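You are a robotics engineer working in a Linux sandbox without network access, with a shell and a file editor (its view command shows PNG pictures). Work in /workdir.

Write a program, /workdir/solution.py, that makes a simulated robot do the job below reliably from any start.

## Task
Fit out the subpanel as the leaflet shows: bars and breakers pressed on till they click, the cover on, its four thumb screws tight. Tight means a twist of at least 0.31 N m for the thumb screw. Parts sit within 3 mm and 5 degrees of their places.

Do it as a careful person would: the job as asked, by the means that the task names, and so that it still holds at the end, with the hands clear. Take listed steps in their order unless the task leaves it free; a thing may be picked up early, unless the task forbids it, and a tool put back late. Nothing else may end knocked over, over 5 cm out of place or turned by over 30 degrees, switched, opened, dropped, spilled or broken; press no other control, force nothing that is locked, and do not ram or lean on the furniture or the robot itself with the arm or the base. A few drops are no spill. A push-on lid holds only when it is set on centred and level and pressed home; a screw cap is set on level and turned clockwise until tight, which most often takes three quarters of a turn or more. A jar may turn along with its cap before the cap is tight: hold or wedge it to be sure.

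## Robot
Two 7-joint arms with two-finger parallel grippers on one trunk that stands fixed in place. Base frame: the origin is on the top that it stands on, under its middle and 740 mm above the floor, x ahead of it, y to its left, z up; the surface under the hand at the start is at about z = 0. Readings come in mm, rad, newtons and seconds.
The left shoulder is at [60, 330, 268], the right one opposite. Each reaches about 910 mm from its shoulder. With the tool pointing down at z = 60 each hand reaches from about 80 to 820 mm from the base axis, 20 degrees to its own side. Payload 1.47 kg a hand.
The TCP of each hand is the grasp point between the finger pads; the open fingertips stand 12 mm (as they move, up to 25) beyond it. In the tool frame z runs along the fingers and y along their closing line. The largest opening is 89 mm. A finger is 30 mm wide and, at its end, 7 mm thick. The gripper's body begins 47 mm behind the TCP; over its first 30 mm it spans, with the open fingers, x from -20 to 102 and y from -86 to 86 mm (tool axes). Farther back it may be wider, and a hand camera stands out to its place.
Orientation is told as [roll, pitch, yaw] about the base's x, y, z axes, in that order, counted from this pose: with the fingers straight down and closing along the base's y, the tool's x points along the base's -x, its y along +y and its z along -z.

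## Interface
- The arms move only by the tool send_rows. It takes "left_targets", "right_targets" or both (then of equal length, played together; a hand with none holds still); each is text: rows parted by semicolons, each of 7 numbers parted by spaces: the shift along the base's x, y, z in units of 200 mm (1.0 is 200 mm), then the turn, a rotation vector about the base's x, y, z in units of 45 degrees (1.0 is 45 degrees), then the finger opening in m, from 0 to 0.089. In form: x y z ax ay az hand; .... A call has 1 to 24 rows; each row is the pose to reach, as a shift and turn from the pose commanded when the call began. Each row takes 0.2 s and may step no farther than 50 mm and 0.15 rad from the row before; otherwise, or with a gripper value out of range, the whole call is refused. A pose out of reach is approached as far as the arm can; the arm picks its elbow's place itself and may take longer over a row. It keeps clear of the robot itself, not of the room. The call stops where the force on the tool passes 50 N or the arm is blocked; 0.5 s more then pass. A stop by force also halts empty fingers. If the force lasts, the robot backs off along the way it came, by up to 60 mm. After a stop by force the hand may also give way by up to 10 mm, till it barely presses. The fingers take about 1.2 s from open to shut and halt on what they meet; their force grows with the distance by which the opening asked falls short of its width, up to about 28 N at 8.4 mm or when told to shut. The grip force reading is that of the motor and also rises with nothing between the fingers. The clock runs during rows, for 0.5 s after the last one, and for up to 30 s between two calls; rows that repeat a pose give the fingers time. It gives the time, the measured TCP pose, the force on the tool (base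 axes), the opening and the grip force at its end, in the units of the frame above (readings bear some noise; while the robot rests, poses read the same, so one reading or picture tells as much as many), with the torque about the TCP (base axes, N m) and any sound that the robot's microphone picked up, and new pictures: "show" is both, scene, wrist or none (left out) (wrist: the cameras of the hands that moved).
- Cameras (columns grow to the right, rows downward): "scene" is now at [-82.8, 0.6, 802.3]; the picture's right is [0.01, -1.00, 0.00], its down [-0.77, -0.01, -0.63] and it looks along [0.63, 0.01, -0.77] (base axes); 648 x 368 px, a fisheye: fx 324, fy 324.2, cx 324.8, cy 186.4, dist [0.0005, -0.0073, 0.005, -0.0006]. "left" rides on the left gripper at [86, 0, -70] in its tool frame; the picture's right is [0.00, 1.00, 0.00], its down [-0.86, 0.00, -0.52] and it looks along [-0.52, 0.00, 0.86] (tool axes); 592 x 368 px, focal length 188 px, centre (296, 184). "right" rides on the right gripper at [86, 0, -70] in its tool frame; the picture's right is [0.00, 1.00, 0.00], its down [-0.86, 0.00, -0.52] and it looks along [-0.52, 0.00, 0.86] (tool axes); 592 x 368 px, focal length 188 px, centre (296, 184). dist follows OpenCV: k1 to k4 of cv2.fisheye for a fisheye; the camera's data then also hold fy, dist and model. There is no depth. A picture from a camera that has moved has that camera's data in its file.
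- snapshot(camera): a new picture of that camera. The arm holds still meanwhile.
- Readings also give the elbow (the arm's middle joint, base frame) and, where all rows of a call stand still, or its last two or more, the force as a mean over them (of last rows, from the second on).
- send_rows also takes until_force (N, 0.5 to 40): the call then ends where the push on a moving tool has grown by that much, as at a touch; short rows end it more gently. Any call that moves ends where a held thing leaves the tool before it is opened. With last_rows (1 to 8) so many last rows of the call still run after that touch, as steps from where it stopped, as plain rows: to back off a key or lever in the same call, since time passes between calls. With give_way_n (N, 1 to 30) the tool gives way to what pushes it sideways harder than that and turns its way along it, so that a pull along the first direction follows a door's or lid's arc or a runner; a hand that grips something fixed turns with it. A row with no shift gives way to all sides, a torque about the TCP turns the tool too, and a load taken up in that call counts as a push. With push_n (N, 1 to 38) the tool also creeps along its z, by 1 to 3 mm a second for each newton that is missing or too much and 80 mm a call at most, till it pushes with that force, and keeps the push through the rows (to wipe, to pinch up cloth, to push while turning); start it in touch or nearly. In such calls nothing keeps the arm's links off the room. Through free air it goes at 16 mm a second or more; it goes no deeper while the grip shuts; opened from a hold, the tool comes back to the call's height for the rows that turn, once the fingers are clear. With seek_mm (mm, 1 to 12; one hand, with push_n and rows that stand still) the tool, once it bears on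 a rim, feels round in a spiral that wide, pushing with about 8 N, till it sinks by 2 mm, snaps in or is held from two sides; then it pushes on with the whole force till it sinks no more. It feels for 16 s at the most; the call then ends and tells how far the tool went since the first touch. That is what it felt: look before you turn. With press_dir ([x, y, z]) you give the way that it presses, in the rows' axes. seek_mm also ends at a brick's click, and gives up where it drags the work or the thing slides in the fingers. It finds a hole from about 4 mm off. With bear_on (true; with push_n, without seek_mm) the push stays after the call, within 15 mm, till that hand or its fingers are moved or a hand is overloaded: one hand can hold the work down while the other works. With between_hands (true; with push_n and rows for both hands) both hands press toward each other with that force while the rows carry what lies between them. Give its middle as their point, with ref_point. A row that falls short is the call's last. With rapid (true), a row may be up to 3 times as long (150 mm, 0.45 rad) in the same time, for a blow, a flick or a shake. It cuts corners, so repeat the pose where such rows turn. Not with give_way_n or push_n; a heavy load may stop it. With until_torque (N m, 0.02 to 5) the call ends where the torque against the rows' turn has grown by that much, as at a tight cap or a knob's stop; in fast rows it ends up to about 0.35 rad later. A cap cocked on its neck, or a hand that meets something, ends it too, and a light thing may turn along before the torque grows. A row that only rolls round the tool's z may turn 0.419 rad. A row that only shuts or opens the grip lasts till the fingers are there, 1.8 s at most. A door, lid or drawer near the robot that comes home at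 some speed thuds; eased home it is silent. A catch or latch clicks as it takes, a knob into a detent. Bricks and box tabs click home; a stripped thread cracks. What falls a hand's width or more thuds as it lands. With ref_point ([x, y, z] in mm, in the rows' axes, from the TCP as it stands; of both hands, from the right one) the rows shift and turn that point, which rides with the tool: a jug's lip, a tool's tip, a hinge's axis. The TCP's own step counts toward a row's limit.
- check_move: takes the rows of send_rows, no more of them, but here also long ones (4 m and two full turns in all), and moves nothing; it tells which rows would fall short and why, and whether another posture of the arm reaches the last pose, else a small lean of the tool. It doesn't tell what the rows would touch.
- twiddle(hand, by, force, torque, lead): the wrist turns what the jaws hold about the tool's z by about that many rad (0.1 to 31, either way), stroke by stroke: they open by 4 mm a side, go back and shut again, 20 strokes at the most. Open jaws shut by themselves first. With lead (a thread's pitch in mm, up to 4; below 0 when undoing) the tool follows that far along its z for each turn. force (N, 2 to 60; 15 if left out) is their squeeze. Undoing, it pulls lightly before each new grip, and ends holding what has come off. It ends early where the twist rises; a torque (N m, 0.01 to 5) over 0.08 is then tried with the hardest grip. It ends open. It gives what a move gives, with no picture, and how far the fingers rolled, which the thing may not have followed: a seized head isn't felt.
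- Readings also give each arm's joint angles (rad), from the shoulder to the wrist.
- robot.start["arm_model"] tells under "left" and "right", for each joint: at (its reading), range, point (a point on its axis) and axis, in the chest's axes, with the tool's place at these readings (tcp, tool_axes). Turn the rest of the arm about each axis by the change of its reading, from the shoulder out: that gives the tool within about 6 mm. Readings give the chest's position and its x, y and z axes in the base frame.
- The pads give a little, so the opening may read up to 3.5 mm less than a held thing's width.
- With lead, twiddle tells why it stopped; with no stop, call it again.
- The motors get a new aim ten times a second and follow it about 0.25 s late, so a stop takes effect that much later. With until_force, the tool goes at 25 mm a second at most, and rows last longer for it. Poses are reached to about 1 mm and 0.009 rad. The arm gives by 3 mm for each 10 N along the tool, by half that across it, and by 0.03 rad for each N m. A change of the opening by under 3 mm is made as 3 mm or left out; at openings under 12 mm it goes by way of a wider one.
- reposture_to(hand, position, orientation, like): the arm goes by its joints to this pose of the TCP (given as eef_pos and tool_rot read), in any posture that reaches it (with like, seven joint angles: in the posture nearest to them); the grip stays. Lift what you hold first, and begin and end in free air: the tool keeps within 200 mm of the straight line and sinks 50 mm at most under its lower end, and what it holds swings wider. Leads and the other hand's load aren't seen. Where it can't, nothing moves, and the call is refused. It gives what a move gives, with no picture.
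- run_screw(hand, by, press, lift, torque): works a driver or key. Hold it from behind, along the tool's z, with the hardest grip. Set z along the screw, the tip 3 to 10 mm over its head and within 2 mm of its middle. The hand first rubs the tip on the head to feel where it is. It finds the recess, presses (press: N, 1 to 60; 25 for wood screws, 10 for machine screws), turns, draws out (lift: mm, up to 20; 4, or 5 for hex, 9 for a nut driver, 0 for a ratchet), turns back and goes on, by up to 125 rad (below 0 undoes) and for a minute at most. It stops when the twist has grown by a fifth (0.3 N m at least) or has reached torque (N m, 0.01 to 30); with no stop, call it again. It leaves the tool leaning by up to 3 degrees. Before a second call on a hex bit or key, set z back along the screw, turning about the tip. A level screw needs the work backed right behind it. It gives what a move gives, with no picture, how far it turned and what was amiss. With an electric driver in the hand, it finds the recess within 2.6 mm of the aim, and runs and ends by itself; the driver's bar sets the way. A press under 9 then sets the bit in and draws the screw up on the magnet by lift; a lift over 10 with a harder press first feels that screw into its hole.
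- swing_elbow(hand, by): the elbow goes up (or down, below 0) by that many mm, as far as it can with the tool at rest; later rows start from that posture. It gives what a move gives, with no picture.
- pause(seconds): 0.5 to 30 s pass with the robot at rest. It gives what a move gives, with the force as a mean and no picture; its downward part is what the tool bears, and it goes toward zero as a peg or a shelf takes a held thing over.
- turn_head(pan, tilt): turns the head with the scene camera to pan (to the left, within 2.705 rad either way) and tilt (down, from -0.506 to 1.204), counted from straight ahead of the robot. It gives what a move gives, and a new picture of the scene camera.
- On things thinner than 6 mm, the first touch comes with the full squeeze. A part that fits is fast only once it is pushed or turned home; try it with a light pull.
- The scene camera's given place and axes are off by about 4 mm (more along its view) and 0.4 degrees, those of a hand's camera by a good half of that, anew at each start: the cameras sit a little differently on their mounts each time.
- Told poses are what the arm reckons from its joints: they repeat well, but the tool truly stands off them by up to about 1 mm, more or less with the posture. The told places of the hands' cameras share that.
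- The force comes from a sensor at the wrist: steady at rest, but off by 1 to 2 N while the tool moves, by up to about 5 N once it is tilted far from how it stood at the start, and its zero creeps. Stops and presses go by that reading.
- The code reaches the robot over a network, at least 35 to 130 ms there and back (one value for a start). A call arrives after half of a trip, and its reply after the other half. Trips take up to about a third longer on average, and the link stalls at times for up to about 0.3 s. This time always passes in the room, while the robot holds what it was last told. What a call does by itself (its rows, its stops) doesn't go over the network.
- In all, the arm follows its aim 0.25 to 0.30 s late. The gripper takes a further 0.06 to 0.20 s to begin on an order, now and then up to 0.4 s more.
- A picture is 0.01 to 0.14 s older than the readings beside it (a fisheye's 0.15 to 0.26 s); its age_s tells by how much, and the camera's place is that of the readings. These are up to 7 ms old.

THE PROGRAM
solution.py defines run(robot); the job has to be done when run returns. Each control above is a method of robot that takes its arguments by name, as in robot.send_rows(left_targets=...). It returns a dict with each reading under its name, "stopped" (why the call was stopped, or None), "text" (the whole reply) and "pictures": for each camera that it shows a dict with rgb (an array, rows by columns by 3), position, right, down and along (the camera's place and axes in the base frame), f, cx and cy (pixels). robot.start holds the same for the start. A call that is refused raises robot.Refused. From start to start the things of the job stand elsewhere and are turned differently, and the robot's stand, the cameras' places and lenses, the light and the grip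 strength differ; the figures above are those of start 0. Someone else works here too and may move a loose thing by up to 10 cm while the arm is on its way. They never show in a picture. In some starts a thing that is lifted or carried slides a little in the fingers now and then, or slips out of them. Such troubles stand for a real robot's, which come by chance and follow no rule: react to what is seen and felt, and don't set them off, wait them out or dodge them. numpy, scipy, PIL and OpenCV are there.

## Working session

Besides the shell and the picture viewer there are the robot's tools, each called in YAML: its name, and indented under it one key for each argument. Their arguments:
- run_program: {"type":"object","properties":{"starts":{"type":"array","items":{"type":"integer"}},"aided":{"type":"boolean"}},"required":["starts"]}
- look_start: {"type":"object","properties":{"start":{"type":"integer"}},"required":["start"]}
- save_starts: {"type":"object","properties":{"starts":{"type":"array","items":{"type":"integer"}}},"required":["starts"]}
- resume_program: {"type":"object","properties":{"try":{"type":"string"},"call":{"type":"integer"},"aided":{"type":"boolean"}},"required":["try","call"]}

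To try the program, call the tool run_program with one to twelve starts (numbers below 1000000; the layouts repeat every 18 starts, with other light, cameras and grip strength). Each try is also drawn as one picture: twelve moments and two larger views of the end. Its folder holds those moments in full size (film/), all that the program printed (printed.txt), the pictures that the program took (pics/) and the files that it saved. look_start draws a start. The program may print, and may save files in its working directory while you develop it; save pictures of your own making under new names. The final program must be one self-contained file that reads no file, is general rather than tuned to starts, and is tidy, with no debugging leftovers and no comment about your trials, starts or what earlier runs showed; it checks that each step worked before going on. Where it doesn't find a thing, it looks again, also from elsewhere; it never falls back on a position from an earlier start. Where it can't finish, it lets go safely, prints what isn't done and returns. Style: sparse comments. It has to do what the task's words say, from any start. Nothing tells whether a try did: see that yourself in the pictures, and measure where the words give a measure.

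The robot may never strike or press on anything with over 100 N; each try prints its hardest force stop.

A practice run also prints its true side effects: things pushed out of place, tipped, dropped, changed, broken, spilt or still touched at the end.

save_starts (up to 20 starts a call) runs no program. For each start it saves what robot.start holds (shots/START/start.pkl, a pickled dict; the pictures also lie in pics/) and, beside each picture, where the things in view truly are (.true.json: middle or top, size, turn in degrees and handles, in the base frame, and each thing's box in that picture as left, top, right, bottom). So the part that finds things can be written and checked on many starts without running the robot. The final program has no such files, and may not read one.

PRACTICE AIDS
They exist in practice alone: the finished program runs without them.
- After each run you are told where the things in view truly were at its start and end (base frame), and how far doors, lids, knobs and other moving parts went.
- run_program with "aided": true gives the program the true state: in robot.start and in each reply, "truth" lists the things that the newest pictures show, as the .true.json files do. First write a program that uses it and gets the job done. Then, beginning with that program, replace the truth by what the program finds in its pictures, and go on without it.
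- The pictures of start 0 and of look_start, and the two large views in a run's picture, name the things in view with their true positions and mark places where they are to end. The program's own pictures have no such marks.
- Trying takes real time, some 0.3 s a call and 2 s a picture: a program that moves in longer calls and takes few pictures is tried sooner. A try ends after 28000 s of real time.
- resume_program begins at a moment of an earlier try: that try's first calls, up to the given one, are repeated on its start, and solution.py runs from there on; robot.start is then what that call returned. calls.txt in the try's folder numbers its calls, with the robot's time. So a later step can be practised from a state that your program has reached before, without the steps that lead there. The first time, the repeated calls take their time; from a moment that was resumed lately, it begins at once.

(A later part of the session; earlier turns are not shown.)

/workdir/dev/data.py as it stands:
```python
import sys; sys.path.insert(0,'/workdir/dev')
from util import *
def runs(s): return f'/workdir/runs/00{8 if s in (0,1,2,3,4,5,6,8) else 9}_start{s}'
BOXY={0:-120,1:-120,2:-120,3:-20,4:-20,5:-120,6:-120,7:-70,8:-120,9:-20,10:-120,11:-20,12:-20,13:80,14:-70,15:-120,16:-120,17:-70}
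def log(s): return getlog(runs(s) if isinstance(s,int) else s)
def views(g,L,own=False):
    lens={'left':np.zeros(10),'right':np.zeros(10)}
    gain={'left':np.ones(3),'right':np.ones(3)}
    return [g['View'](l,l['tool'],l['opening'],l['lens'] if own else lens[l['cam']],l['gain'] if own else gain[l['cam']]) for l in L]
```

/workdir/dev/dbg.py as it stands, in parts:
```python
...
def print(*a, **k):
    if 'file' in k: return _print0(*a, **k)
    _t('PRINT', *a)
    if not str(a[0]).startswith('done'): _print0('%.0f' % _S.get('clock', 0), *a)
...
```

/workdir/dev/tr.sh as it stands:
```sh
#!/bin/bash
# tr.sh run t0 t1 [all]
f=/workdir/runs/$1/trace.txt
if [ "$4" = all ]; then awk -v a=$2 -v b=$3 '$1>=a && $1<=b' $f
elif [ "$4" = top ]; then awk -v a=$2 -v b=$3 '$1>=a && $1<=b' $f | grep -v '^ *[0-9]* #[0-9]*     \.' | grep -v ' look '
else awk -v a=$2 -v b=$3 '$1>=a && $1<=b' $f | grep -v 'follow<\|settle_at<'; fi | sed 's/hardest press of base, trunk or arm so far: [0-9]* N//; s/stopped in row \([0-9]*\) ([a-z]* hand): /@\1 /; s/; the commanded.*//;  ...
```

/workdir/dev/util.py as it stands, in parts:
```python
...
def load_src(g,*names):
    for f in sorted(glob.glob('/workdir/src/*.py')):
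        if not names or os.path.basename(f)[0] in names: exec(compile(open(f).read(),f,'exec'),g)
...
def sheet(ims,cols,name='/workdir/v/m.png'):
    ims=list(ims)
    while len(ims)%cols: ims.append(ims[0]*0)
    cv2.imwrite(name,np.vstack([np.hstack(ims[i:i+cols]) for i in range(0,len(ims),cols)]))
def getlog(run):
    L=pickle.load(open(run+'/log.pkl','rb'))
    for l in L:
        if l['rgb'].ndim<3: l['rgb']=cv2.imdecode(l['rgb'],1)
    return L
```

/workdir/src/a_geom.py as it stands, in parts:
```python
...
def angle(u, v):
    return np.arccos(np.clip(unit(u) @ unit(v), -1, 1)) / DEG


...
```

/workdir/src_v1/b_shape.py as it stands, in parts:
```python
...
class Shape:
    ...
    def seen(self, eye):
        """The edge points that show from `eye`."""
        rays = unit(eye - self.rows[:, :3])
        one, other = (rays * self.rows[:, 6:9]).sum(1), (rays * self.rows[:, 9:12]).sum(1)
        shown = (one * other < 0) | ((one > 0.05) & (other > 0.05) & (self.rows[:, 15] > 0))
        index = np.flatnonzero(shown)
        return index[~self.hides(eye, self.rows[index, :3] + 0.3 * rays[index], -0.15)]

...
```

```bash
cd /workdir && dev/tr.sh 020_start3 55 92 all | cut -c1-230; dev/tr.sh 020_start3 92 330 top | cut -c1-200 | grep -v "^ *[0-9]* #[0-9]* \(green\|red\|blue\|white\|screw\|copper\) \[" ; python3 - <<'EOF'
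import sys; sys.path.insert(0,'/workdir/dev')
from data import *
L=getlog('runs/020_start3'); last=None
for i,l in enumerate(L):
    for x in l['truth'] or []:
        if x['name'].startswith('neu') and (x['centre'],x['tilt'])!=last:
            last=(x['centre'],x['tilt']); print(i,l['clock'],l['tag'],x['centre'],x['yaw'],x['tilt'])
EOF
```

```text
 64 #40  l swing<travel<view_from<close_views [676.3 425.3 129.5] ln [0 0] yaw 90 F [0.4 0.8 0.5] op 88.7 J [ 8 37 -22 84 15 62 -107]
 64 #41 look 16 l view_from<close_views<inspect<locate
 66 #42  l swing<travel<view_from<close_views [676.4 425.5 130 ] ln [0 0] yaw 180 F [0 0.3 0 ] op 88.7 J [ 8 37 -23 84 15 62 -18]
 66 #43 look 17 l view_from<close_views<inspect<locate
 66 #43 INSPECT silver [676.7 425 23.5] -> [676.6 424.7 17.7] tilt 0 yaw -14.9 cpu 1
 66 #43 PLAN silver [676.6 424.7 17.7] tilt 0 yaw -14.9 -> [426.9 25 29.6] tilt 0 yaw 179.9 left cost 21 w 12 op 24 rel 17 g [ 0 0 28] leans 0 0 cpu 0.8
 70 #44  l swing<travel<pick<bring_nearer [676.3 424.6 128.9] ln [0 0] yaw -105 F [0.2 0.3 0 ] op 88.7 J [ 8 37 -22 84 15 62 58]
 72 #45  l grip<travel<pick<bring_nearer [676.3 424.2 128.6] ln [0 0] yaw -105 F [ 0.2 0.6 -0.2] op 24.1 J [ 8 37 -22 84 15 62 58]
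 74 #46  l ease_to<travel<pick<bring_nearer [676.2 424.9 90.7] ln [0 0] yaw -105 F [0.1 0.5 0.1] op 24.1 J [ 7 40 -21 86 16 57 57]
 74 #47 look 18 l pick<bring_nearer
 74 #47 fit pick d [-0.1 0.1 0 ] turn [ 0 0 -0.2] m 0.89
 75 #48  l swing<pick<bring_nearer [676.4 424.9 87.6] ln [0 0] yaw -105 F [-0.1 0.4 0.2] op 24.1 J [ 7 40 -21 86 16 57 57]
 80 #49  l ease_to<pick<bring_nearer [676.4 424.5 46 ] ln [0 0] yaw -105 F [0 0 0.3] op 24.1 J [ 7 44 -20 87 17 52 56]
 81 #50  l grip<pick<bring_nearer [676.3 424.4 45.9] ln [0 0] yaw -105 F [0 0 0.2] op 11.9 J [ 7 44 -20 87 17 52 56]
 84 #51  l ease_to<lift<bring_nearer [676.4 424.8 60.2] ln [0 0] yaw -105 F [ 0.1 0.3 -0.8] op 11.9 J [ 7 42 -20 87 17 54 56]
 86 #52  l rise<lift<bring_nearer [675.8 424.5 132 ] ln [0 0] yaw -105 F [ 0.5 0.5 -0.1] op 11.9 J [ 7 37 -22 84 14 62 58]
 86 #53  l swing<travel<put<bring_nearer [676 424.7 132.2] ln [0 0] yaw -105 F [0.3 0.6 0 ] T [-80 40 -10] op 0.0 heard: thud stopped (left hand): the held thing left the tool
 86 #53 PRINT silver: it slipped out of the fingers; trying again
 86 #53 LET GO
 88 #54  l swing<travel<view_from<close_views [676.1 425.6 130.1] ln [0 0] yaw -120 F [0.1 0.1 0.2] op 0.0 J [ 7 37 -21 84 14 62 43]
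 90 #55  l grip<travel<view_from<close_views [676 425.5 129.7] ln [0 0] yaw -120 F [0.2 0.3 0.2] op 88.7 J [ 7 37 -21 84 14 62 43]
 90 #56 look 19 l view_from<close_views<inspect<locate
 92 #57  l swing<travel<view_from<close_views [676.2 425.5 130 ] ln [0 0] yaw -30 F [ 0 0.3 -0.2] op 88.7 J [ 8 37 -23 84 15 62 132]
 92 #58 look 20 l view_from<close_views<inspect<locate
 92 #58 INSPECT silver [676.1 425.1 5.8] -> None cpu 3
 92 #58 HUNT silver
 92 #58 INSPECT silver [676.1 425.1 5.8] -> None cpu 3
 92 #58 HUNT silver
 106 #66 SURVEY cpu 11 board [520.1 297.5 0 ] tilt 0 yaw 2.0
 106 #66 silver [677.1 681.1 44.5] tilt 92 yaw 91.1
 121 #70 INSPECT silver [682.9 681.2 44.2] -> None cpu 3
 130 #74 INSPECT silver [646.3 698.1 22 ] -> None cpu 2
 140 #78 INSPECT silver [484.3 642.1 22 ] -> None cpu 3
 146 #82 INSPECT silver [588.3 696.1 22 ] -> None cpu 2
 154 #86 INSPECT silver [572.6 225.8 22 ] -> None cpu 2
 170 #96 INSPECT silver [ 513.6 -153.5 22 ] -> [ 516.7 -307.6 17.3] tilt 91 yaw 147.9 cpu 5
 170 #96 PLAN none silver [ 516.7 -307.6 17.3] tilt 91 yaw 147.9 cpu 0.3
 170 #96 PUSH silver
 170 #96 PLAN none silver [ 542.4 -292.2 17.3] tilt 91 yaw 147.9 cpu 0.3
 170 #96 PLAN none silver [ 491.1 -323.1 17.3] tilt 91 yaw 147.9 cpu 0.2
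 170 #96 PLAN none silver [ 501.2 -282 17.3] tilt 91 yaw 147.9 cpu 0.3
 170 #96 PLAN none silver [ 532.2 -333.3 17.3] tilt 91 yaw 147.9 cpu 0.4
 170 #96 PLAN none silver [ 524 -278.5 17.3] tilt 91 yaw 147.9 cpu 0.3
 170 #96 PLAN none silver [ 487.6 -300.4 17.3] tilt 91 yaw 147.9 cpu 0.3
 170 #96 PLAN none silver [ 509.5 -336.8 17.3] tilt 91 yaw 147.9 cpu 0.3
 170 #96 PLAN none silver [ 545.9 -314.9 17.3] tilt 91 yaw 147.9 cpu 0.3
 170 #96 PRINT silver: there is no room to grasp it; trying again
 170 #96 LET GO
 181 #98 fit track_box d [0 0 0] turn [0 0 0] m 0.93
 189 #103 INSPECT silver [ 519.7 -312.6 17.2] -> None cpu 3
 189 #103 HUNT silver
 203 #112 SURVEY cpu 10 board [520.2 297.4 0 ] tilt 0 yaw 1.9
 203 #112 silver [706 679.1 45.9] tilt 93 yaw -84.2
 218 #114 REFUSED reposture_to reposture_to was refused: it found no way there; nothing moved
 218 #114 PRINT silver: reposture_to was refused: it found no way there; nothing moved; trying again
 218 #114 LET GO
 218 #114 HUNT silver
 231 #123 SURVEY cpu 10 board [520.3 297.6 0 ] tilt 0 yaw 2.0
 231 #123 silver [677.3 686.6 47.3] tilt 92 yaw 90.2
 246 #127 INSPECT silver [683.1 686.7 47.1] -> None cpu 3
 254 #131 INSPECT silver [474.3 641.5 22 ] -> None cpu 2
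 261 #133 REFUSED reposture_to reposture_to was refused: it found no way there; nothing moved
 268 #138 INSPECT silver [550.3 695.5 22 ] -> None cpu 2
 273 #142 INSPECT silver [606.3 695.5 22 ] -> None cpu 2
 289 #152 INSPECT silver [575.9 34.9 22 ] -> [588.5 8.5 58 ] tilt 89 yaw 39.8 cpu 4
 289 #152 PLAN silver [588.5 8.5 58 ] tilt 89 yaw 39.8 -> [443.2 512.6 45.8] tilt 90 yaw -150.0 left cost 136 w 12 op 24 rel 22 g [-9.1 15.8 5.8] leans 59 30 cpu 1.0
 300 #157 fit pick d [-2.1 -3.7 0 ] turn [0 0 0] m 0.43
 308 #160 PRINT silver: the fingers closed to 3.2 mm, not 12; trying again
 308 #160 LET GO
 317 #165 fit track_box d [-0.4 0.3 0 ] turn [0 0 0] m 0.93
 328 #173 INSPECT silver [591.7 5 58.1] -> None cpu 5
 328 #173 HUNT silver
0 13.1 view_from<prepare [676.0, 424.0, 24.0] -105.0 0
19 89.6 view_from<close_views<inspect<locate [605.0, 427.0, -734.0] -1.0 0
```

```bash
cd /workdir && cat > dev/truth.py <<'EOF'
import sys; sys.path.insert(0,'/workdir/dev')
from data import *
L=pickle.load(open('runs/%s/log.pkl'%sys.argv[1],'rb')); t0,t1=(float(a) for a in sys.argv[3:5]) if len(sys.argv)>3 else (0,1e9); seen=[]
for i,l in enumerate(L):
    for x in l['truth'] or []:
        key=(tuple(x['centre']),x['tilt'])
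        if sys.argv[2] in x['name'] and all(np.abs(np.subtract(key[0],k[0])).max()>1.5 or abs(key[1]-k[1])>3 for k in seen):
            seen.append(key)
            if t0<=l['clock']<=t1: print(i,l['clock'],l['tag'][:30],x['name'][:8],x['centre'],'yaw',x['yaw'],'tilt',x['tilt'])
EOF
dev/tr.sh 020_start14 100 520 top | cut -c1-200 | grep -v "^ *[0-9]* #[0-9]* \(green\|red\|blue\|white\|screw\|copper\) \[" | grep -v "LET GO\|PRINT"; python3 dev/truth.py 020_start14 neu
```

```text
 132 #54 INSPECT silver [688.9 395.9 5.9] -> [695.6 375.3 5.9] tilt 90 yaw -27.0 cpu 3
 132 #54 PLAN silver [695.6 375.3 5.9] tilt 90 yaw -27.0 -> [607.6 488.9 45.8] tilt 90 yaw -45.0 left cost 221 w 12 op 18 rel 22 g [-25.1 2.6 5.8] leans 22 68 cpu 0.9
 145 #59 fit pick d [-0.5 -0.2 0 ] turn [0 0 -0.4] m 0.63
 166 #69 in_hand d [0.7 0 0.1] turn [0 0.6 0 ] m 0.54
 182 #80 INSPECT silver [611.7 493 45.8] -> [615.1 489.9 45.8] tilt 90 yaw -133.0 cpu 3
 182 #80 PLAN silver [615.1 489.9 45.8] tilt 90 yaw -133.0 -> [424.9 -25.6 29.6] tilt 0 yaw 0.2 left cost 33 w 12 op 24 rel 17 g [ 0 7.9 22.7] leans 53 38 cpu 1.1
 193 #85 fit pick d [0.4 0.1 0 ] turn [0 0 0.4] m 0.34
 202 #92 INSPECT silver [610.9 493.8 45.8] -> [607.1 498.2 45.8] tilt 90 yaw 47.5 cpu 3
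 202 #92 PLAN silver [607.1 498.2 45.8] tilt 90 yaw 47.5 -> [454.6 488 45.8] tilt 90 yaw -150.0 left cost 176 w 12 op 24 rel 22 g [ 0 35.2 5.8] leans 0 0 cpu 1.4
 211 #95 fit pick d [ 0.1 -0.6 0 ] turn [ 0 0 -1] m 0.55
 231 #103 in_hand d [-0.6 0 0 ] turn [ 0 -0.1 0 ] m 0.37
 244 #113 INSPECT silver [451.7 493 45.8] -> [457 496.4 45.8] tilt 90 yaw -60.4 cpu 1
 244 #113 PLAN silver [457 496.4 45.8] tilt 90 yaw -60.4 -> [454.6 488 45.8] tilt 90 yaw -150.0 left cost 173 w 12 op 24 rel 22 g [ 0 35.2 5.8] leans 0 0 cpu 0.8
 248 #116 fit pick d [ 0.1 -0.1 0 ] turn [0 0 1.3] m 0.57
 267 #124 in_hand d [-0.3 0 0.1] turn [ 0 0 0] m 0.65
 280 #134 INSPECT silver [451.7 493 45.8] -> [457 496 45.8] tilt 90 yaw -62.2 cpu 1
 280 #134 PLAN silver [457 496 45.8] tilt 90 yaw -62.2 -> [454.6 488 45.8] tilt 90 yaw -150.0 left cost 173 w 12 op 24 rel 22 g [ 0 35.2 5.8] leans 0 0 cpu 0.8
 285 #137 fit pick d [-0.3 -0.2 0 ] turn [0 0 2.1] m 0.49
 303 #145 in_hand d [0.3 0 0.1] turn [ 0 -0.2 0 ] m 0.53
 317 #155 INSPECT silver [451.7 493 45.8] -> [456.9 496 45.8] tilt 90 yaw -61.2 cpu 1
 317 #155 PLAN silver [456.9 496 45.8] tilt 90 yaw -61.2 -> [454.6 488 45.8] tilt 90 yaw -150.0 left cost 173 w 12 op 24 rel 22 g [ 0 35.2 5.8] leans 0 0 cpu 0.8
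 321 #158 fit pick d [ 0 -0.3 0 ] turn [ 0 0 0.7] m 0.68
 340 #166 in_hand d [ 0.4 0 0 ] turn [ 0 0.1 0 ] m 0.64
 353 #176 INSPECT silver [451.7 493 45.8] -> [454.6 488.3 45.8] tilt 90 yaw -150.4 cpu 1
 353 #176 PLAN silver [454.6 488.3 45.8] tilt 90 yaw -150.4 -> [424.9 -25.6 29.6] tilt 0 yaw 0.2 left cost 30 w 12 op 24 rel 17 g [ 0 7.9 22.7] leans 52 38 cpu 1.0
 362 #181 fit pick d [ 2.4 -4.5 0 ] turn [ 0 0 0] m 0.40
 372 #188 INSPECT silver [451.8 493.4 45.8] -> [448.5 498.3 45.8] tilt 90 yaw 34.2 cpu 2
 372 #188 PLAN silver [448.5 498.3 45.8] tilt 90 yaw 34.2 -> [424.9 -25.6 29.6] tilt 0 yaw -179.8 left cost 41 w 12 op 24 rel 17 g [ 0 24.9 22.7] leans 52 38 cpu 0.9
 382 #193 fit pick d [-0.5 1.1 0 ] turn [0 0 -1.5] m 0.33
 390 #200 INSPECT silver [451.8 493.5 45.8] -> [448.6 498.3 45.8] tilt 90 yaw 33.7 cpu 3
 390 #200 PLAN silver [448.6 498.3 45.8] tilt 90 yaw 33.7 -> [424.9 -25.6 29.6] tilt 0 yaw -179.8 left cost 61 w 12 op 24 rel 17 g [ 0 24.9 22.7] leans 53 38 cpu 1.3
 402 #205 fit pick d [3.1 0.9 0 ] turn [0 0 0.7] m 0.28
 412 #212 INSPECT silver [451.8 493.5 45.8] -> [448.5 498.3 45.8] tilt 90 yaw 33.6 cpu 3
 412 #212 PLAN silver [448.5 498.3 45.8] tilt 90 yaw 33.6 -> [424.9 -25.6 29.6] tilt 0 yaw -179.8 left cost 81 w 12 op 24 rel 17 g [ 0 24.9 22.7] leans 53 38 cpu 1.5
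 424 #217 fit pick d [-0.1 1.7 0 ] turn [ 0 0 -2.1] m 0.34
 432 #224 INSPECT silver [451.7 493.4 45.8] -> [448.6 498.2 45.8] tilt 90 yaw 33.4 cpu 3
 432 #224 PLAN silver [448.6 498.2 45.8] tilt 90 yaw 33.4 -> [424.9 -25.6 29.6] tilt 0 yaw -179.8 left cost 100 w 12 op 24 rel 17 g [ 0 24.9 22.7] leans 53 38 cpu 1.8
 443 #229 fit pick d [-0.6 1.4 0 ] turn [ 0 0 -0.4] m 0.35
 452 #236 INSPECT silver [451.8 493.4 45.8] -> [448.6 498.3 45.8] tilt 90 yaw 34.5 cpu 3
 452 #236 PLAN silver [448.6 498.3 45.8] tilt 90 yaw 34.5 -> [424.9 -25.6 29.6] tilt 0 yaw -179.8 left cost 120 w 12 op 24 rel 17 g [ 0 24.9 22.7] leans 53 38 cpu 1.7
 463 #241 fit pick d [3 0.7 0 ] turn [ 0 0 0.2] m 0.31
 471 #248 INSPECT silver [451.9 493.6 45.8] -> [448.6 498.3 45.8] tilt 90 yaw 33.5 cpu 3
 471 #248 PLAN silver [448.6 498.3 45.8] tilt 90 yaw 33.5 -> [424.9 -25.6 29.6] tilt 0 yaw -179.8 left cost 140 w 12 op 24 rel 17 g [ 0 24.9 22.7] leans 53 38 cpu 1.8
 483 #253 fit pick d [-0.5 1.2 0 ] turn [ 0 0 -0.3] m 0.30
 491 #260 INSPECT silver [451.9 493.5 45.8] -> [448.6 498.4 45.8] tilt 90 yaw 34.1 cpu 3
 491 #260 PLAN silver [448.6 498.4 45.8] tilt 90 yaw 34.1 -> [424.9 -25.6 29.6] tilt 0 yaw -179.8 left cost 159 w 12 op 24 rel 22 g [ 0 45.8 23.9] leans 68 23 cpu 1.7
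 501 #264 fit pick d [-0.7 1.9 0 ] turn [0 0 -0.8] m 0.50
0 11.9 view_from<prepare neutral  [709.0, 373.0, 6.0] yaw -95.0 tilt 90
18 129.7 view_from<close_views<inspect< neutral  [702.0, 376.0, 6.0] yaw -100.0 tilt 90
21 165.8 put<bring_nearer neutral  [612.0, 494.0, 75.0] yaw -157.0 tilt 90
22 178.9 view_from<close_views<inspect< neutral  [611.0, 495.0, 46.0] yaw -45.0 tilt 90
28 231.3 put<bring_nearer neutral  [452.0, 494.0, 77.0] yaw -170.0 tilt 90
29 241.4 view_from<close_views<inspect< neutral  [452.0, 495.0, 46.0] yaw 30.0 tilt 90
65 521.3 aim<put<bring_nearer neutral  [426.0, -26.0, 68.0] yaw -90.0 tilt 1
66 548.6 view_from<close_views<inspect< neutral  [426.0, -25.0, 36.0] yaw -90.0 tilt 0
```

```bash
cd /workdir && dev/tr.sh 020_start17 935 1720 top | cut -c1-200 | grep -v "LET GO\|track_box\|PLAN none" | head -70; python3 dev/truth.py 020_start17 thumb 900 1750
```

```text
 936 #470 fit tighten d [ 0 0 -1.5] turn [ 0 0 0] m 0.66
 936 #470 PRINT done: thumb screw 1
 936 #470 INSTALL screw [ -83 -148 51]
 947 #477 INSPECT screw [598.1 219.9 20.8] -> [598 219.7 6.7] tilt 0 yaw 0.2 cpu 0
 947 #477 PLAN screw [598 219.7 6.7] tilt 0 yaw 0.2 -> [ 413.6 -218 51 ] tilt 0 yaw -150.2 left cost 5 w 25 op 37 rel 35 g [0 0 39.8] leans 0 0 cpu 1.0
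 953 #481 fit pick d [ 0.3 -0.1 0 ] turn [0 0 0] m 0.83
 967 #487 PRINT screw: it slipped out of the fingers; trying again
 981 #498 INSPECT screw [ 466.7 -161.8 72 ] -> None cpu 3
 981 #498 HUNT screw
 993 #506 SURVEY cpu 5 board [509 252.9 0 ] tilt 0 yaw -1.8
 993 #506 screw [600 280 6.7] tilt 0 yaw -0.4
 993 #506 screw [613.4 440.2 28.2] tilt 180 yaw 179.3
1001 #510 INSPECT screw [600 280 20.8] -> [599.8 280.1 6.7] tilt 0 yaw -1.8 cpu 0
1001 #510 PLAN screw [599.8 280.1 6.7] tilt 0 yaw -1.8 -> [ 412.6 -217.3 51 ] tilt 0 yaw -150.5 left cost 5 w 25 op 37 rel 35 g [ 0 0 39.8] leans 0 0 cpu 1.1
1009 #514 fit pick d [ 0.5 -0.7 0 ] turn [0 0 0] m 0.84
1026 #522 in_hand d [0 0 0] turn [0 0 0] m 0.76
1036 #531 fit tighten d [ 0.4 -1 0 ] turn [ 0 0 0] m 0.82
1153 #538 fit tighten d [ 0 0 -1.1] turn [ 0 0 0] m 0.79
1153 #538 PRINT done: thumb screw 2
1153 #538 INSTALL screw [ 83 148 51]
1162 #544 INSPECT screw [613.4 440.2 14.1] -> [612.7 440 28.2] tilt 180 yaw 177.3 cpu 0
1162 #544 PLAN screw [612.7 440 28.2] tilt 180 yaw 177.3 -> [492.7 279.3 30.3] tilt 90 yaw 15.0 left cost 157 w 5 op 17 rel 15 g [ 0 -17.8 -11.3] leans 30 60 cpu 2.5
1173 #549 fit pick d [-0.4 0.1 0 ] turn [0 0 0] m 0.68
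1194 #558 in_hand d [0 0 0] turn [0 0 0] m 0.66
1209 #569 INSPECT screw [489 292.9 30.3] -> [494.7 279.4 30.3] tilt 90 yaw 16.6 cpu 0
1209 #569 PLAN screw [494.7 279.4 30.3] tilt 90 yaw 16.6 -> [581.6 77.3 51 ] tilt 0 yaw 134.4 left cost 66 w 25 op 37 rel 35 g [ 5.6 -20.8 34.8] leans 61 30 cpu 1.2
1220 #575 fit pick d [0 -0.7 0 ] turn [0 0 0] m 0.66
1240 #584 in_hand d [-0.1 0 -0.1] turn [0 0 0] m 0.50
1258 #595 fit tighten d [-0.6 1.5 0 ] turn [0 0 0] m 0.62
1376 #602 fit tighten d [ 0 0 -1.6] turn [0 0 0] m 0.70
1376 #602 PRINT done: thumb screw 3
1376 #602 INSTALL screw [-83 148 51]
1376 #602 HUNT screw
1389 #612 SURVEY cpu 4 board [508.8 252.6 0 ] tilt 0 yaw -1.8
1403 #620 INSPECT screw [573.6 113.8 22 ] -> [589.1 97.7 2.1] tilt 56 yaw 89.7 cpu 3
1403 #620 PLAN screw [589.1 97.7 2.1] tilt 56 yaw 89.7 -> [414.9 77.9 51 ] tilt 0 yaw -150.8 left cost 62 w 25 op 37 rel 35 g [-17.1 0 39 ] leans 41 15 cpu 1.9
1415 #625 fit pick d [ 2 -2.2 0 ] turn [0 0 0] m 0.25
1415 #625 PRINT screw: it is not where it was; trying again
1426 #633 INSPECT screw [589.2 109.4 10 ] -> None cpu 1
1426 #633 HUNT screw
1436 #641 SURVEY cpu 4 board [509.3 252.4 0 ] tilt 0 yaw -1.9
1456 #651 INSPECT screw [574.5 113.9 22 ] -> [ 492.2 -237.1 2.1] tilt 56 yaw -45.9 cpu 3
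1456 #651 PUSH screw
1456 #651 PLAN screw [ 572.2 -238.4 2.1] tilt 56 yaw -45.9 -> [415.1 79.3 51 ] tilt 0 yaw 89.4 right cost 51 w 25 op 37 rel 35 g [-3.4 0 45.7] leans 18 37 cpu 0.9
1456 #651 PLAN screw [ 612.2 -239 2.1] tilt 56 yaw -45.9 -> [415.1 79.3 51 ] tilt 0 yaw 89.4 right cost 33 w 25 op 37 rel 35 g [-9.8 0 40.8] leans 18 37 cpu 0.5
1514 #667 INSPECT screw [ 620.3 -247.4 10 ] -> [ 733.1 -235.3 2.1] tilt 56 yaw -134.4 cpu 2
1514 #667 PLAN screw [ 733.1 -235.3 2.1] tilt 56 yaw -134.4 -> [415.1 79.3 51 ] tilt 0 yaw -45.6 right cost 23 w 25 op 37 rel 35 g [-12.5 0 37.1] leans 41 15 cpu 0.7
1527 #672 fit pick d [-4.5 -4.9 0 ] turn [0 0 0] m 0.04
1527 #672 PRINT screw: it is not where it was; trying again
1540 #682 INSPECT screw [ 725 -243.7 10 ] -> [ 529.8 -250.2 -0.2] tilt 59 yaw 3.5 cpu 2
1540 #682 PUSH screw
1540 #682 PRINT screw: there is no room to grasp it; trying again
1565 #688 INSPECT screw [ 541.9 -249.3 7 ] -> [ 531 -250 2.1] tilt 56 yaw 0.8 cpu 1
1565 #688 PUSH screw
1565 #688 PLAN screw [ 581 -249.3 2.1] tilt 56 yaw 0.8 -> [415.4 78.3 51 ] tilt 0 yaw 119.6 right cost 81 w 25 op 37 rel 35 g [-7 1.9 45.8] leans 16 45 cpu 0.9
1565 #688 PLAN screw [ 611 -248.9 2.1] tilt 56 yaw 0.8 -> [415.4 78.3 51 ] tilt 0 yaw 104.6 right cost 37 w 25 op 37 rel 35 g [-7.3 0 40.1] leans 11 45 cpu 0.4
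1565 #688 PLAN screw [ 651 -248.3 2.1] tilt 56 yaw 0.8 -> [415.4 78.3 51 ] tilt 0 yaw 119.6 right cost 46 w 25 op 37 rel 35 g [-9.6 0 39 ] leans 4 52 cpu 0.4
1614 #700 INSPECT screw [ 622.7 -248.7 10 ] -> [ 601.5 -258.4 2.1] tilt 56 yaw 41.8 cpu 2
1614 #700 PUSH screw
1614 #700 PLAN screw [ 579.2 -278.4 2.1] tilt 56 yaw 41.8 -> [415.4 78.3 51 ] tilt 0 yaw 89.6 right cost 82 w 25 op 31 rel 35 g [-13.2 -7.6 38.2] leans 24 52 cpu 1.3
1614 #700 PLAN screw [ 623.9 -238.4 2.1] tilt 56 yaw 41.8 -> [415.4 78.3 51 ] tilt 0 yaw 104.6 right cost 37 w 25 op 37 rel 35 g [-7.3 0 40.1] leans 11 45 cpu 0.5
1614 #700 PLAN screw [ 599.9 -288.4 2.1] tilt 56 yaw 41.8 -> [415.4 78.3 51 ] tilt 0 yaw 104.6 right cost 64 w 25 op 37 rel 35 g [-16.7 -4.5 36.1] leans 13 60 cpu 1.0
1614 #700 PLAN screw [ 631.5 -260.1 2.1] tilt 56 yaw 41.8 -> [415.4 78.3 51 ] tilt 0 yaw 104.6 right cost 38 w 25 op 37 rel 35 g [-7.3 0 40.1] leans 11 45 cpu 0.5
1614 #700 PLAN screw [ 564.3 -291.8 2.1] tilt 56 yaw 41.8 -> [415.4 78.3 51 ] tilt 0 yaw 89.6 right cost 47 w 25 op 37 rel 35 g [-15.2 -4.1 37.3] leans 16 45 cpu 0.8
1614 #700 PLAN screw [ 638.8 -225.1 2.1] tilt 56 yaw 41.8 -> [415.4 78.3 51 ] tilt 0 yaw 104.6 right cost 38 w 25 op 37 rel 35 g [-7.3 0 40.1] leans 11 45 cpu 0.5
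1614 #700 PLAN screw [ 598.8 -308.4 2.1] tilt 56 yaw 41.8 -> [415.4 78.3 51 ] tilt 0 yaw 89.6 right cost 47 w 25 op 37 rel 35 g [-11.8 -3.2 39.4] leans 16 45 cpu 0.8
1653 #712 INSPECT screw [ 632.6 -230.6 10 ] -> [ 611.1 -244.7 -0.7] tilt 55 yaw 35.1 cpu 0
1653 #712 PLAN screw [ 611.1 -244.7 -0.7] tilt 55 yaw 35.1 -> [415.4 78.3 51 ] tilt 0 yaw 104.6 right cost 41 w 25 op 37 rel 35 g [-8.7 0.2 41.5] leans 10 45 cpu 0.6
1663 #716 fit pick d [ 0.5 -0.7 0 ] turn [0 0 0] m 0.56
1680 #725 in_hand d [ 0 0 -1.5] turn [0 0 0] m 0.36
59 936.4 tighten thumb sc [580.0, -218.0, 62.0] yaw -86.0 tilt 0
63 971.3 view_from<refind_box thumb sc [496.0, -250.0, 9.0] yaw -178.0 tilt 55
75 1025.5 aim<put<bring_nearer thumb sc [413.0, -218.0, 84.0] yaw -60.0 tilt 0
76 1036.2 tighten thumb sc [414.0, -218.0, 65.0] yaw -60.0 tilt 0
77 1152.8 tighten thumb sc [414.0, -218.0, 62.0] yaw -90.0 tilt 0
81 1193.9 put<bring_nearer thumb sc [489.0, 293.0, 60.0] yaw 23.0 tilt 91
82 1206.5 view_from<close_views<inspect< thumb sc [490.0, 293.0, 30.0] yaw 16.0 tilt 90
87 1376.4 tighten thumb sc [581.0, 78.0, 62.0] yaw 13.0 tilt 0
108 1506.6 view_from<close_views<inspect< thumb sc [543.0, -249.0, 11.0] yaw -133.0 tilt 75
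120 1610.8 view_from<close_views<inspect< thumb sc [609.0, -249.0, 9.0] yaw -131.0 tilt 56
122 1650.3 view_from<close_views<inspect< thumb sc [621.0, -238.0, 9.0] yaw -134.0 tilt 56
125 1680.4 aim<put<bring_nearer thumb sc [415.0, 76.0, 85.0] yaw -67.0 tilt 6
126 1694.1 tighten thumb sc [415.0, 79.0, 65.0] yaw -68.0 tilt 0
```

```bash
cd /workdir && dev/tr.sh 020_start9 655 830 all | grep -v "fit cover_in_hand.*m 0.[0-6]" | grep -v " look " | sed 's/<install_cover//; s/ J \[.*//' | awk '{ if ($3=="fit" && last==$2) next; last=$2; print }' | cut -c1-160 | head -70; python3 dev/truth.py 020_start9 dead
```

```text
 656 #363  r ease_to<pick_cover [ 538.9 -369.2 48.6] ln [0 0] yaw -164 F [-0.4 0 0.7] op 35.9
 657 #364  r grip<pick_cover [ 538.9 -369.3 48.6] ln [0 0] yaw -163 F [ 0.3 -0.7 0.6] op 9.9
 659 #365  r ease_to<lift<pick_cover [ 538.2 -368.5 51.8] ln [0 0] yaw -163 F [ 0.2 0 -3.2] T [240 20 30] op 9.9 @6 TOUCH
 660 #366  r lift<pick_cover [ 538.7 -369.1 50.8] ln [0 0] yaw -163 F [-0.9 -0.1 -2.3] op 9.9
 662 #367  r ease_to<lift<pick_cover [ 538.4 -368.2 63.5] ln [0 0] yaw -163 F [-0.3 -0.1 -4.1] op 9.9
 664 #368  r rise<lift<pick_cover [ 538.7 -368.8 133.6] ln [0 0] yaw -163 F [ 0 -0.1 -4.3] op 9.9
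 667 #370  r rise<pick_cover [ 539.2 -368.4 224.7] ln [0 0] yaw -163 F [-0.2 0.1 -4.1] op 9.9
 667 #371 fit cover_in_hand d [-10.7 -0.6 5.3] turn [0 0.1 0.1] m 0.78
 668 #372  r rise<pick_cover [ 538.8 -368.6 229.9] ln [0 0] yaw -163 F [-0.4 0 -4.2] op 9.9
 669 #373  r put_cover [ 539.1 -369.1 244.4] ln [0 0] yaw -163 F [-0.2 0 -4.3] op 9.9
 672 #374  r swing<travel<put_cover [437.9 28.8 153.6] ln [-26 -2] yaw -88 F [-0.5 -0.3 -4.3] op 9.9
 672 #375 fit cover_in_hand d [0.5 1.3 0.1] turn [-0.8 1 -0.7] m 0.73
 674 #376  r swing<put_cover [436.8 30.5 122.7] ln [-27 -1] yaw -89 F [-0.7 -0.3 -4.3] op 9.9
 674 #377 fit cover_in_hand d [ 0.5 0 0.1] turn [0 0.1 0 ] m 0.76
 675 #378  r swing<put_cover [436.7 30.2 114.4] ln [-27 -1] yaw -89 F [-0.5 -0.1 -4.2] op 9.9
 679 #379  r ease_to<put_cover [436.3 30.2 101.1] ln [-27 -1] yaw -89 F [-0.8 0.2 -2.2] op 9.9
 681 #380  r ease_to<put_cover [436.5 30.1 94 ] ln [-27 -1] yaw -90 F [ 0 0.5 -1.9] T [100 190 50] op 9.9 @11 TOUCH
 685 #381  r ease_to<put_cover [436.4 29.9 122.1] ln [-27 0] yaw -89 F [-1 -0.4 -4.4] op 9.9
 685 #382 fit cover_in_hand d [-2.3 -0.1 -1.1] turn [-0.1 -2.3 0 ] m 0.78
 686 #383  r swing<put_cover [436.4 30.6 121.8] ln [-25 0] yaw -89 F [-0.6 -0.4 -4.3] op 9.9
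 686 #384 fit cover_in_hand d [ 0.2 0 -0.8] turn [-0.1 0 0 ] m 0.76
 687 #385  r swing<put_cover [436.2 30.1 113.9] ln [-25 -1] yaw -89 F [-0.8 -0.5 -4.3] op 9.9
 691 #386  r ease_to<put_cover [436.1 29.9 101 ] ln [-25 -1] yaw -89 F [-0.5 -0.3 -4.3] T [280 240 20] op 9.9 @15 TOUCH
 694 #387  r ease_to<put_cover [436.5 30.6 121.5] ln [-25 0] yaw -89 F [-0.7 -0.2 -4.5] op 9.9
 694 #388 fit cover_in_hand d [-0.3 0.1 0.3] turn [ 0 -0.1 -0.1] m 0.74
 695 #389  r swing<put_cover [437.4 29.8 122.2] ln [-25 0] yaw -89 F [-0.3 -0.6 -4.6] op 9.9
 695 #390 fit cover_in_hand d [-0.1 0.3 -0.7] turn [0.1 0 0 ] m 0.77
 696 #391  r swing<put_cover [437.3 30.3 113.3] ln [-25 0] yaw -89 F [-0.6 -0.3 -4.1] op 9.9
 700 #392  r ease_to<put_cover [437.2 30 102.3] ln [-25 -1] yaw -89 F [-0.4 0 -2.4] T [190 150 70] op 9.9 @15 TOUCH
 703 #393  r ease_to<put_cover [437.1 30.1 121.6] ln [-25 -1] yaw -89 F [-0.8 -0.2 -4.5] op 9.9
 703 #394 fit cover_in_hand d [-0.5 -0.4 1.2] turn [-0.1 0.1 0 ] m 0.77
 704 #395  r swing<put_cover [435.6 31.4 122 ] ln [-25 0] yaw -89 F [-1 0 -4.5] op 9.9
 704 #396 fit cover_in_hand d [ 0.3 0 -0.9] turn [0 0 0.1] m 0.76
 705 #397  r swing<put_cover [435.7 32.4 114 ] ln [-25 0] yaw -89 F [-0.7 -0.3 -4.3] op 9.9
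 709 #398  r ease_to<put_cover [435.6 32.1 99.7] ln [-26 -1] yaw -89 F [-0.7 -0.3 -1.4] op 9.9
 711 #399  r ease_to<put_cover [435.1 32 93.9] ln [-25 -1] yaw -89 F [-0.1 0.3 -1.8] T [180 160 80] op 9.9 @9 TOUCH
 714 #400  r ease_to<put_cover [435.2 31.8 122 ] ln [-25 0] yaw -89 F [-0.7 -0.1 -4.5] op 9.9
 714 #401 fit cover_in_hand d [-0.6 0 -0.7] turn [ 0.1 -2 -0.1] m 0.78
 716 #402  r swing<put_cover [436.1 32.1 122.3] ln [-23 0] yaw -89 F [-0.7 -0.5 -4.3] op 9.9
 716 #403 fit cover_in_hand d [0 -0.1 -0.4] turn [-0.1 0 0.1] m 0.75
 717 #404  r swing<put_cover [436.8 31.4 114.3] ln [-23 0] yaw -89 F [ 0.1 -0.5 -4.2] op 9.9
 720 #405  r ease_to<put_cover [436.9 32.2 99.9] ln [-24 -1] yaw -90 F [-0.6 -0.8 -1.7] op 9.9
 722 #406  r ease_to<put_cover [436.6 32.2 97.6] ln [-23 -1] yaw -90 F [ 0 0.2 -2.1] T [140 140 60] op 9.9 @7 TOUCH
 726 #407  r ease_to<put_cover [436.1 32.2 121.7] ln [-23 0] yaw -89 F [-0.6 -0.2 -4.1] op 9.9
 726 #408 fit cover_in_hand d [-2.6 0.8 -2.9] turn [-0.1 -3.7 -0.3] m 0.81
 727 #409  r swing<put_cover [436 29.8 122.3] ln [-19 0] yaw -90 F [-0.7 -0.1 -4.5] op 9.9
 727 #410 fit cover_in_hand d [-1 -0.7 0.5] turn [-0.1 0.2 0.1] m 0.76
 728 #411  r swing<put_cover [436.7 30.6 114 ] ln [-19 0] yaw -90 F [-0.6 -0.1 -4.2] op 9.9
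 731 #412  r ease_to<put_cover [437 30.4 100.6] ln [-20 0] yaw -90 F [-0.3 -2 -1.9] op 9.9
 734 #413  r ease_to<put_cover [436.8 30.2 94.1] ln [-20 -1] yaw -90 F [ 0 -0.4 -2.1] T [140 160 10] op 9.9 @9 TOUCH
 737 #414  r ease_to<put_cover [437.7 28.6 121.6] ln [-19 0] yaw -90 F [ 0.2 -3.4 -5.1] op 9.9
 737 #414 PRINT cover: it does not go round the breakers; trying again
 737 #414 LET GO
 739 #415  r ease_to<let_go [437.5 29.8 115.5] ln [-20 0] yaw -90 F [-0.4 -1.5 -3.9] T [190 170 0] op 9.9 @6 TOUCH
 741 #416  r grip<release<let_go [437.2 29.8 116 ] ln [-19 0] yaw -90 F [-0.4 -0.1 0.6] op 15.6
 742 #417  r rise<let_go [437.1 30 131.1] ln [-19 0] yaw -90 F [-0.7 -0.3 0.4] op 15.6
 744 #418  r swing<travel<view_from<locate_cover [ 502.9 -438.2 300 ] ln [0 0] yaw 180 F [-0.5 0.1 0.7] op 15.6
 745 #419  r grip<travel<view_from<locate_cover [ 503.1 -437.7 300.4] ln [0 0] yaw 180 F [-0.5 0 0.4] op 88.9
 747 #421  r swing<travel<view_from<locate_cover [ 478.6 -389.3 300.3] ln [0 0] yaw 180 F [-0.3 0 0.4] op 88.9
 749 #423  r swing<travel<view_from<locate_cover [ 478.4 -220.3 300.2] ln [0 0] yaw 180 F [-0.4 -0.2 0.3] op 88.9
 752 #425  r swing<travel<view_from<locate_cover [498.3 6.5 255.5] ln [ 0 0] yaw -90 F [-0.6 -0.2 0.7] op 88.9
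 752 #426 fit locate_cover d [-0.1 0 -0.5] turn [-0.1 0.1 0 ] m 0.85
 752 #426 COVER [497.9 -12.8 64.4] tilt 3 yaw -0.1
 757 #427  r swing<travel<pick_cover [559 -46.4 144.2] ln [-3 0] yaw 90 F [-0.4 -0.1 0.6] op 88.9
 758 #428  r grip<travel<pick_cover [559.1 -46.5 144.1] ln [-3 0] yaw 90 F [-0.4 -0.1 0.6] op 35.6
 758 #429 fit pick_cover d [0 0.3 0 ] turn [ 0 0 -0.1] m 0.60
 759 #430  r swing<pick_cover [559.3 -46.2 139.9] ln [-3 0] yaw 90 F [-0.7 -0.1 0.8] op 35.6
 765 #431  r ease_to<pick_cover [559.6 -46.2 94 ] ln [-3 0] yaw 90 F [-0.3 -0.2 0.7] op 35.6
 766 #432  r grip<pick_cover [559.7 -46.2 94 ] ln [-3 0] yaw 90 F [-0.4 -0.3 0.8] op 9.9
 769 #433  r ease_to<lift<pick_cover [559.7 -46.2 107.8] ln [-3 0] yaw 90 F [-0.6 0 -3.7] op 9.9
0 11.7 view_from<prepare dead fro [523.0, -439.0, 38.0] yaw 17.0 tilt 0
46 664.0 pick_cover<install_cover dead fro [522.0, -437.0, 99.0] yaw 15.0 tilt 26
47 667.3 pick_cover<install_cover dead fro [523.0, -437.0, 190.0] yaw 15.0 tilt 26
48 672.0 put_cover<install_cover dead fro [501.0, -15.0, 138.0] yaw 91.0 tilt 1
49 673.9 put_cover<install_cover dead fro [499.0, -15.0, 107.0] yaw 90.0 tilt 0
50 685.1 put_cover<install_cover dead fro [499.0, -15.0, 109.0] yaw 90.0 tilt 2
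55 703.8 put_cover<install_cover dead fro [498.0, -13.0, 107.0] yaw 90.0 tilt 0
58 725.5 put_cover<install_cover dead fro [499.0, -11.0, 109.0] yaw 90.0 tilt 3
60 745.4 view_from<locate_cover<install dead fro [498.0, -12.0, 81.0] yaw 90.0 tilt 3
65 770.1 pick_cover<install_cover dead fro [501.0, -10.0, 104.0] yaw 88.0 tilt 12
66 779.8 view_from<locate_cover<install dead fro [500.0, -10.0, 91.0] yaw 89.0 tilt 6
69 802.8 pick_cover<install_cover dead fro [499.0, -9.0, 128.0] yaw 91.0 tilt 17
70 804.8 pick_cover<install_cover dead fro [499.0, -9.0, 174.0] yaw 91.0 tilt 17
71 807.5 put_cover<install_cover dead fro [498.0, -18.0, 124.0] yaw 91.0 tilt 16
72 809.3 put_cover<install_cover dead fro [500.0, -23.0, 106.0] yaw 89.0 tilt 1
75 828.5 put_cover<install_cover dead fro [499.0, -24.0, 108.0] yaw 90.0 tilt 2
77 837.0 put_cover<install_cover dead fro [500.0, -26.0, 106.0] yaw 90.0 tilt 1
79 849.0 put_cover<install_cover dead fro [498.0, -26.0, 108.0] yaw 90.0 tilt 2
81 864.4 view_from<locate_cover<install dead fro [499.0, -21.0, 74.0] yaw 90.0 tilt 0
```

```bash
cd /workdir && cat > dev/sag.py <<'EOF'
import sys; sys.path.insert(0,'/workdir/dev')
from data import *
load_src(globals())
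for run in sorted(glob.glob('runs/%s_start*'%sys.argv[1])):
    L=pickle.load(open(run+'/log.pkl','rb')); o=[]
    for l in L:
        if l['tag'].startswith(('pick_cover','put_cover')) and l['opening']<20:
            x=[x for x in l['truth'] if x['name'].startswith('dead')]
            if x: o.append('%s%d/%d'%(l['tag'][1],x[0]['tilt'],angle(l['tool'][:3,2],-Z)))
    print(run[9:],*o[:14])
EOF
python3 dev/sag.py 020; grep -h "in_hand d" runs/020_start*/trace.txt | grep -v cover | awk '{gsub(/[\[\]]/," "); if ($7>2 || $7<-2) n++; t++} END {print n, t}'; for s in 0 1 2 3 5 7 9 10 11 14 16 17; do echo -n "$s: "; grep -h " in_hand d" runs/020_start$s/trace.txt | awk '{gsub(/[\[\]]/," "); if ($7>2 || $7<-2 || $5>2 || $5<-2) printf "%s(%s,%s) ", $1,$5,$7} END {print ""}'; done
```

```text
start0 i19/0 i19/0 i8/5 i8/5 u0/3 u0/4 u9/4 u0/13 u5/13 u0/18 u3/18 u0/21 u3/21 u0/24
start1 i17/5 i17/5 u6/20 u0/26
start10 i5/2 i6/2 i6/6 i6/6 u19/0 u5/16 u5/21 u0/25 u4/25 u0/30 u3/30 u0/32 u6/32 u0/37
start11 i4/0 i3/0 u4/2 u0/6
start14 i14/0 i14/0 u2/12 u1/14
start16 i11/5 i11/5 u5/5 u0/10
start17 i8/5 i9/5 u16/3 u1/18
start2 i22/0 i22/0 u1/21 u0/22
start3
start5 i10/0 i10/0 u11/10 u1/20
start7 i8/2 i8/2 u1/5 u0/6
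start9 i26/0 i26/0 u1/26 u0/26 u2/27 u0/24 u0/24 u0/24 u0/24 u0/24 u2/24 u0/22 u3/22 u0/19
16 188
0: 254(-1.,3.1) 508(1.,5.6) 
1: 
2: 228(7.2,5.3) 318(-5.,6.4) 805(-2.5,6.7) 1565(-2.2,2.1) 
3: 
5: 457(-1.5,5.8) 
7: 
9: 344(-1.2,4.5) 394(1.2,5.4) 555(-1.1,7.) 900(-0.,4.8) 1440(-2.1,4.6) 
10: 
11: 
14: 521(0.4,-2.1) 
16: 211(3.2,-3.7) 
17: 401(-1.5,7.3) 452(1.,2.8) 
```

```bash
cd /workdir && cat > dev/v1.py <<'EOF'
import sys; sys.path.insert(0,'/workdir/dev')
from data import *
load_src(globals())
ims=[]
for run,k in eval(sys.argv[1]):
    L=getlog('runs/'+run); v=views(globals(),L[k:k+1],True)[0]
    x=[x for x in L[k]['truth'] if x['name'].startswith('dead')][0]
    ims.append(cv2.resize(v.rgb[...,::-1],None,fx=1.3,fy=1.3,interpolation=cv2.INTER_CUBIC)); print(x)
sheet(ims,2)
EOF
python3 dev/v1.py "[('020_start9',47),('020_start9',49),('020_start7',48),('020_start2',62)]" | cut -c1-300; grep -h "look.*p.*_cover" runs/020_start{7,2}/trace.txt
```

```text
{'name': 'dead front cover', 'centre': [523.0, -437.0, 190.0], 'size': [330.0, 200.0, 40.0], 'yaw': 15.0, 'tilt': 26, 'foot_top_z': [98.0, 282.0], 'handles': [[534.0, -499.0, 201.0], [500.0, -379.0, 204.0]]}
{'name': 'dead front cover', 'centre': [499.0, -15.0, 107.0], 'size': [330.0, 200.0, 40.0], 'yaw': 90.0, 'tilt': 0, 'foot_top_z': [86.0, 129.0], 'handles': [[561.0, -15.0, 120.0], [437.0, -15.0, 121.0]]}
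{'name': 'dead front cover', 'centre': [497.0, -69.0, 137.0], 'size': [330.0, 200.0, 40.0], 'yaw': -90.0, 'tilt': 1, 'foot_top_z': [114.0, 160.0], 'handles': [[435.0, -69.0, 151.0], [559.0, -70.0, 151.0]]}
{'name': 'dead front cover', 'centre': [465.0, -549.0, 38.0], 'size': [330.0, 200.0, 40.0], 'yaw': -137.0, 'tilt': 0, 'foot_top_z': [18.0, 58.0], 'handles': [[423.0, -504.0, 51.0], [508.0, -594.0, 51.0]]}
 652 #348    look 45 r pick_cover<install_cover
 666 #356    look 46 r pick_cover<install_cover
 668 #358    look 47 r pick_cover<install_cover
 672 #362    look 48 r put_cover<install_cover
 673 #364    look 49 r put_cover<install_cover
 900 #499    look 68 r pick_cover<install_cover
 914 #507    look 69 r pick_cover<install_cover
 917 #509    look 70 r pick_cover<install_cover
 920 #512    look 71 r put_cover<install_cover
 921 #514    look 72 r put_cover<install_cover
```

```bash
cd /workdir && python3 dev/v1.py "[('020_start9',47),('020_start9',49),('020_start7',49),('020_start2',72)]" >/dev/null
```

```text
(no output)
```

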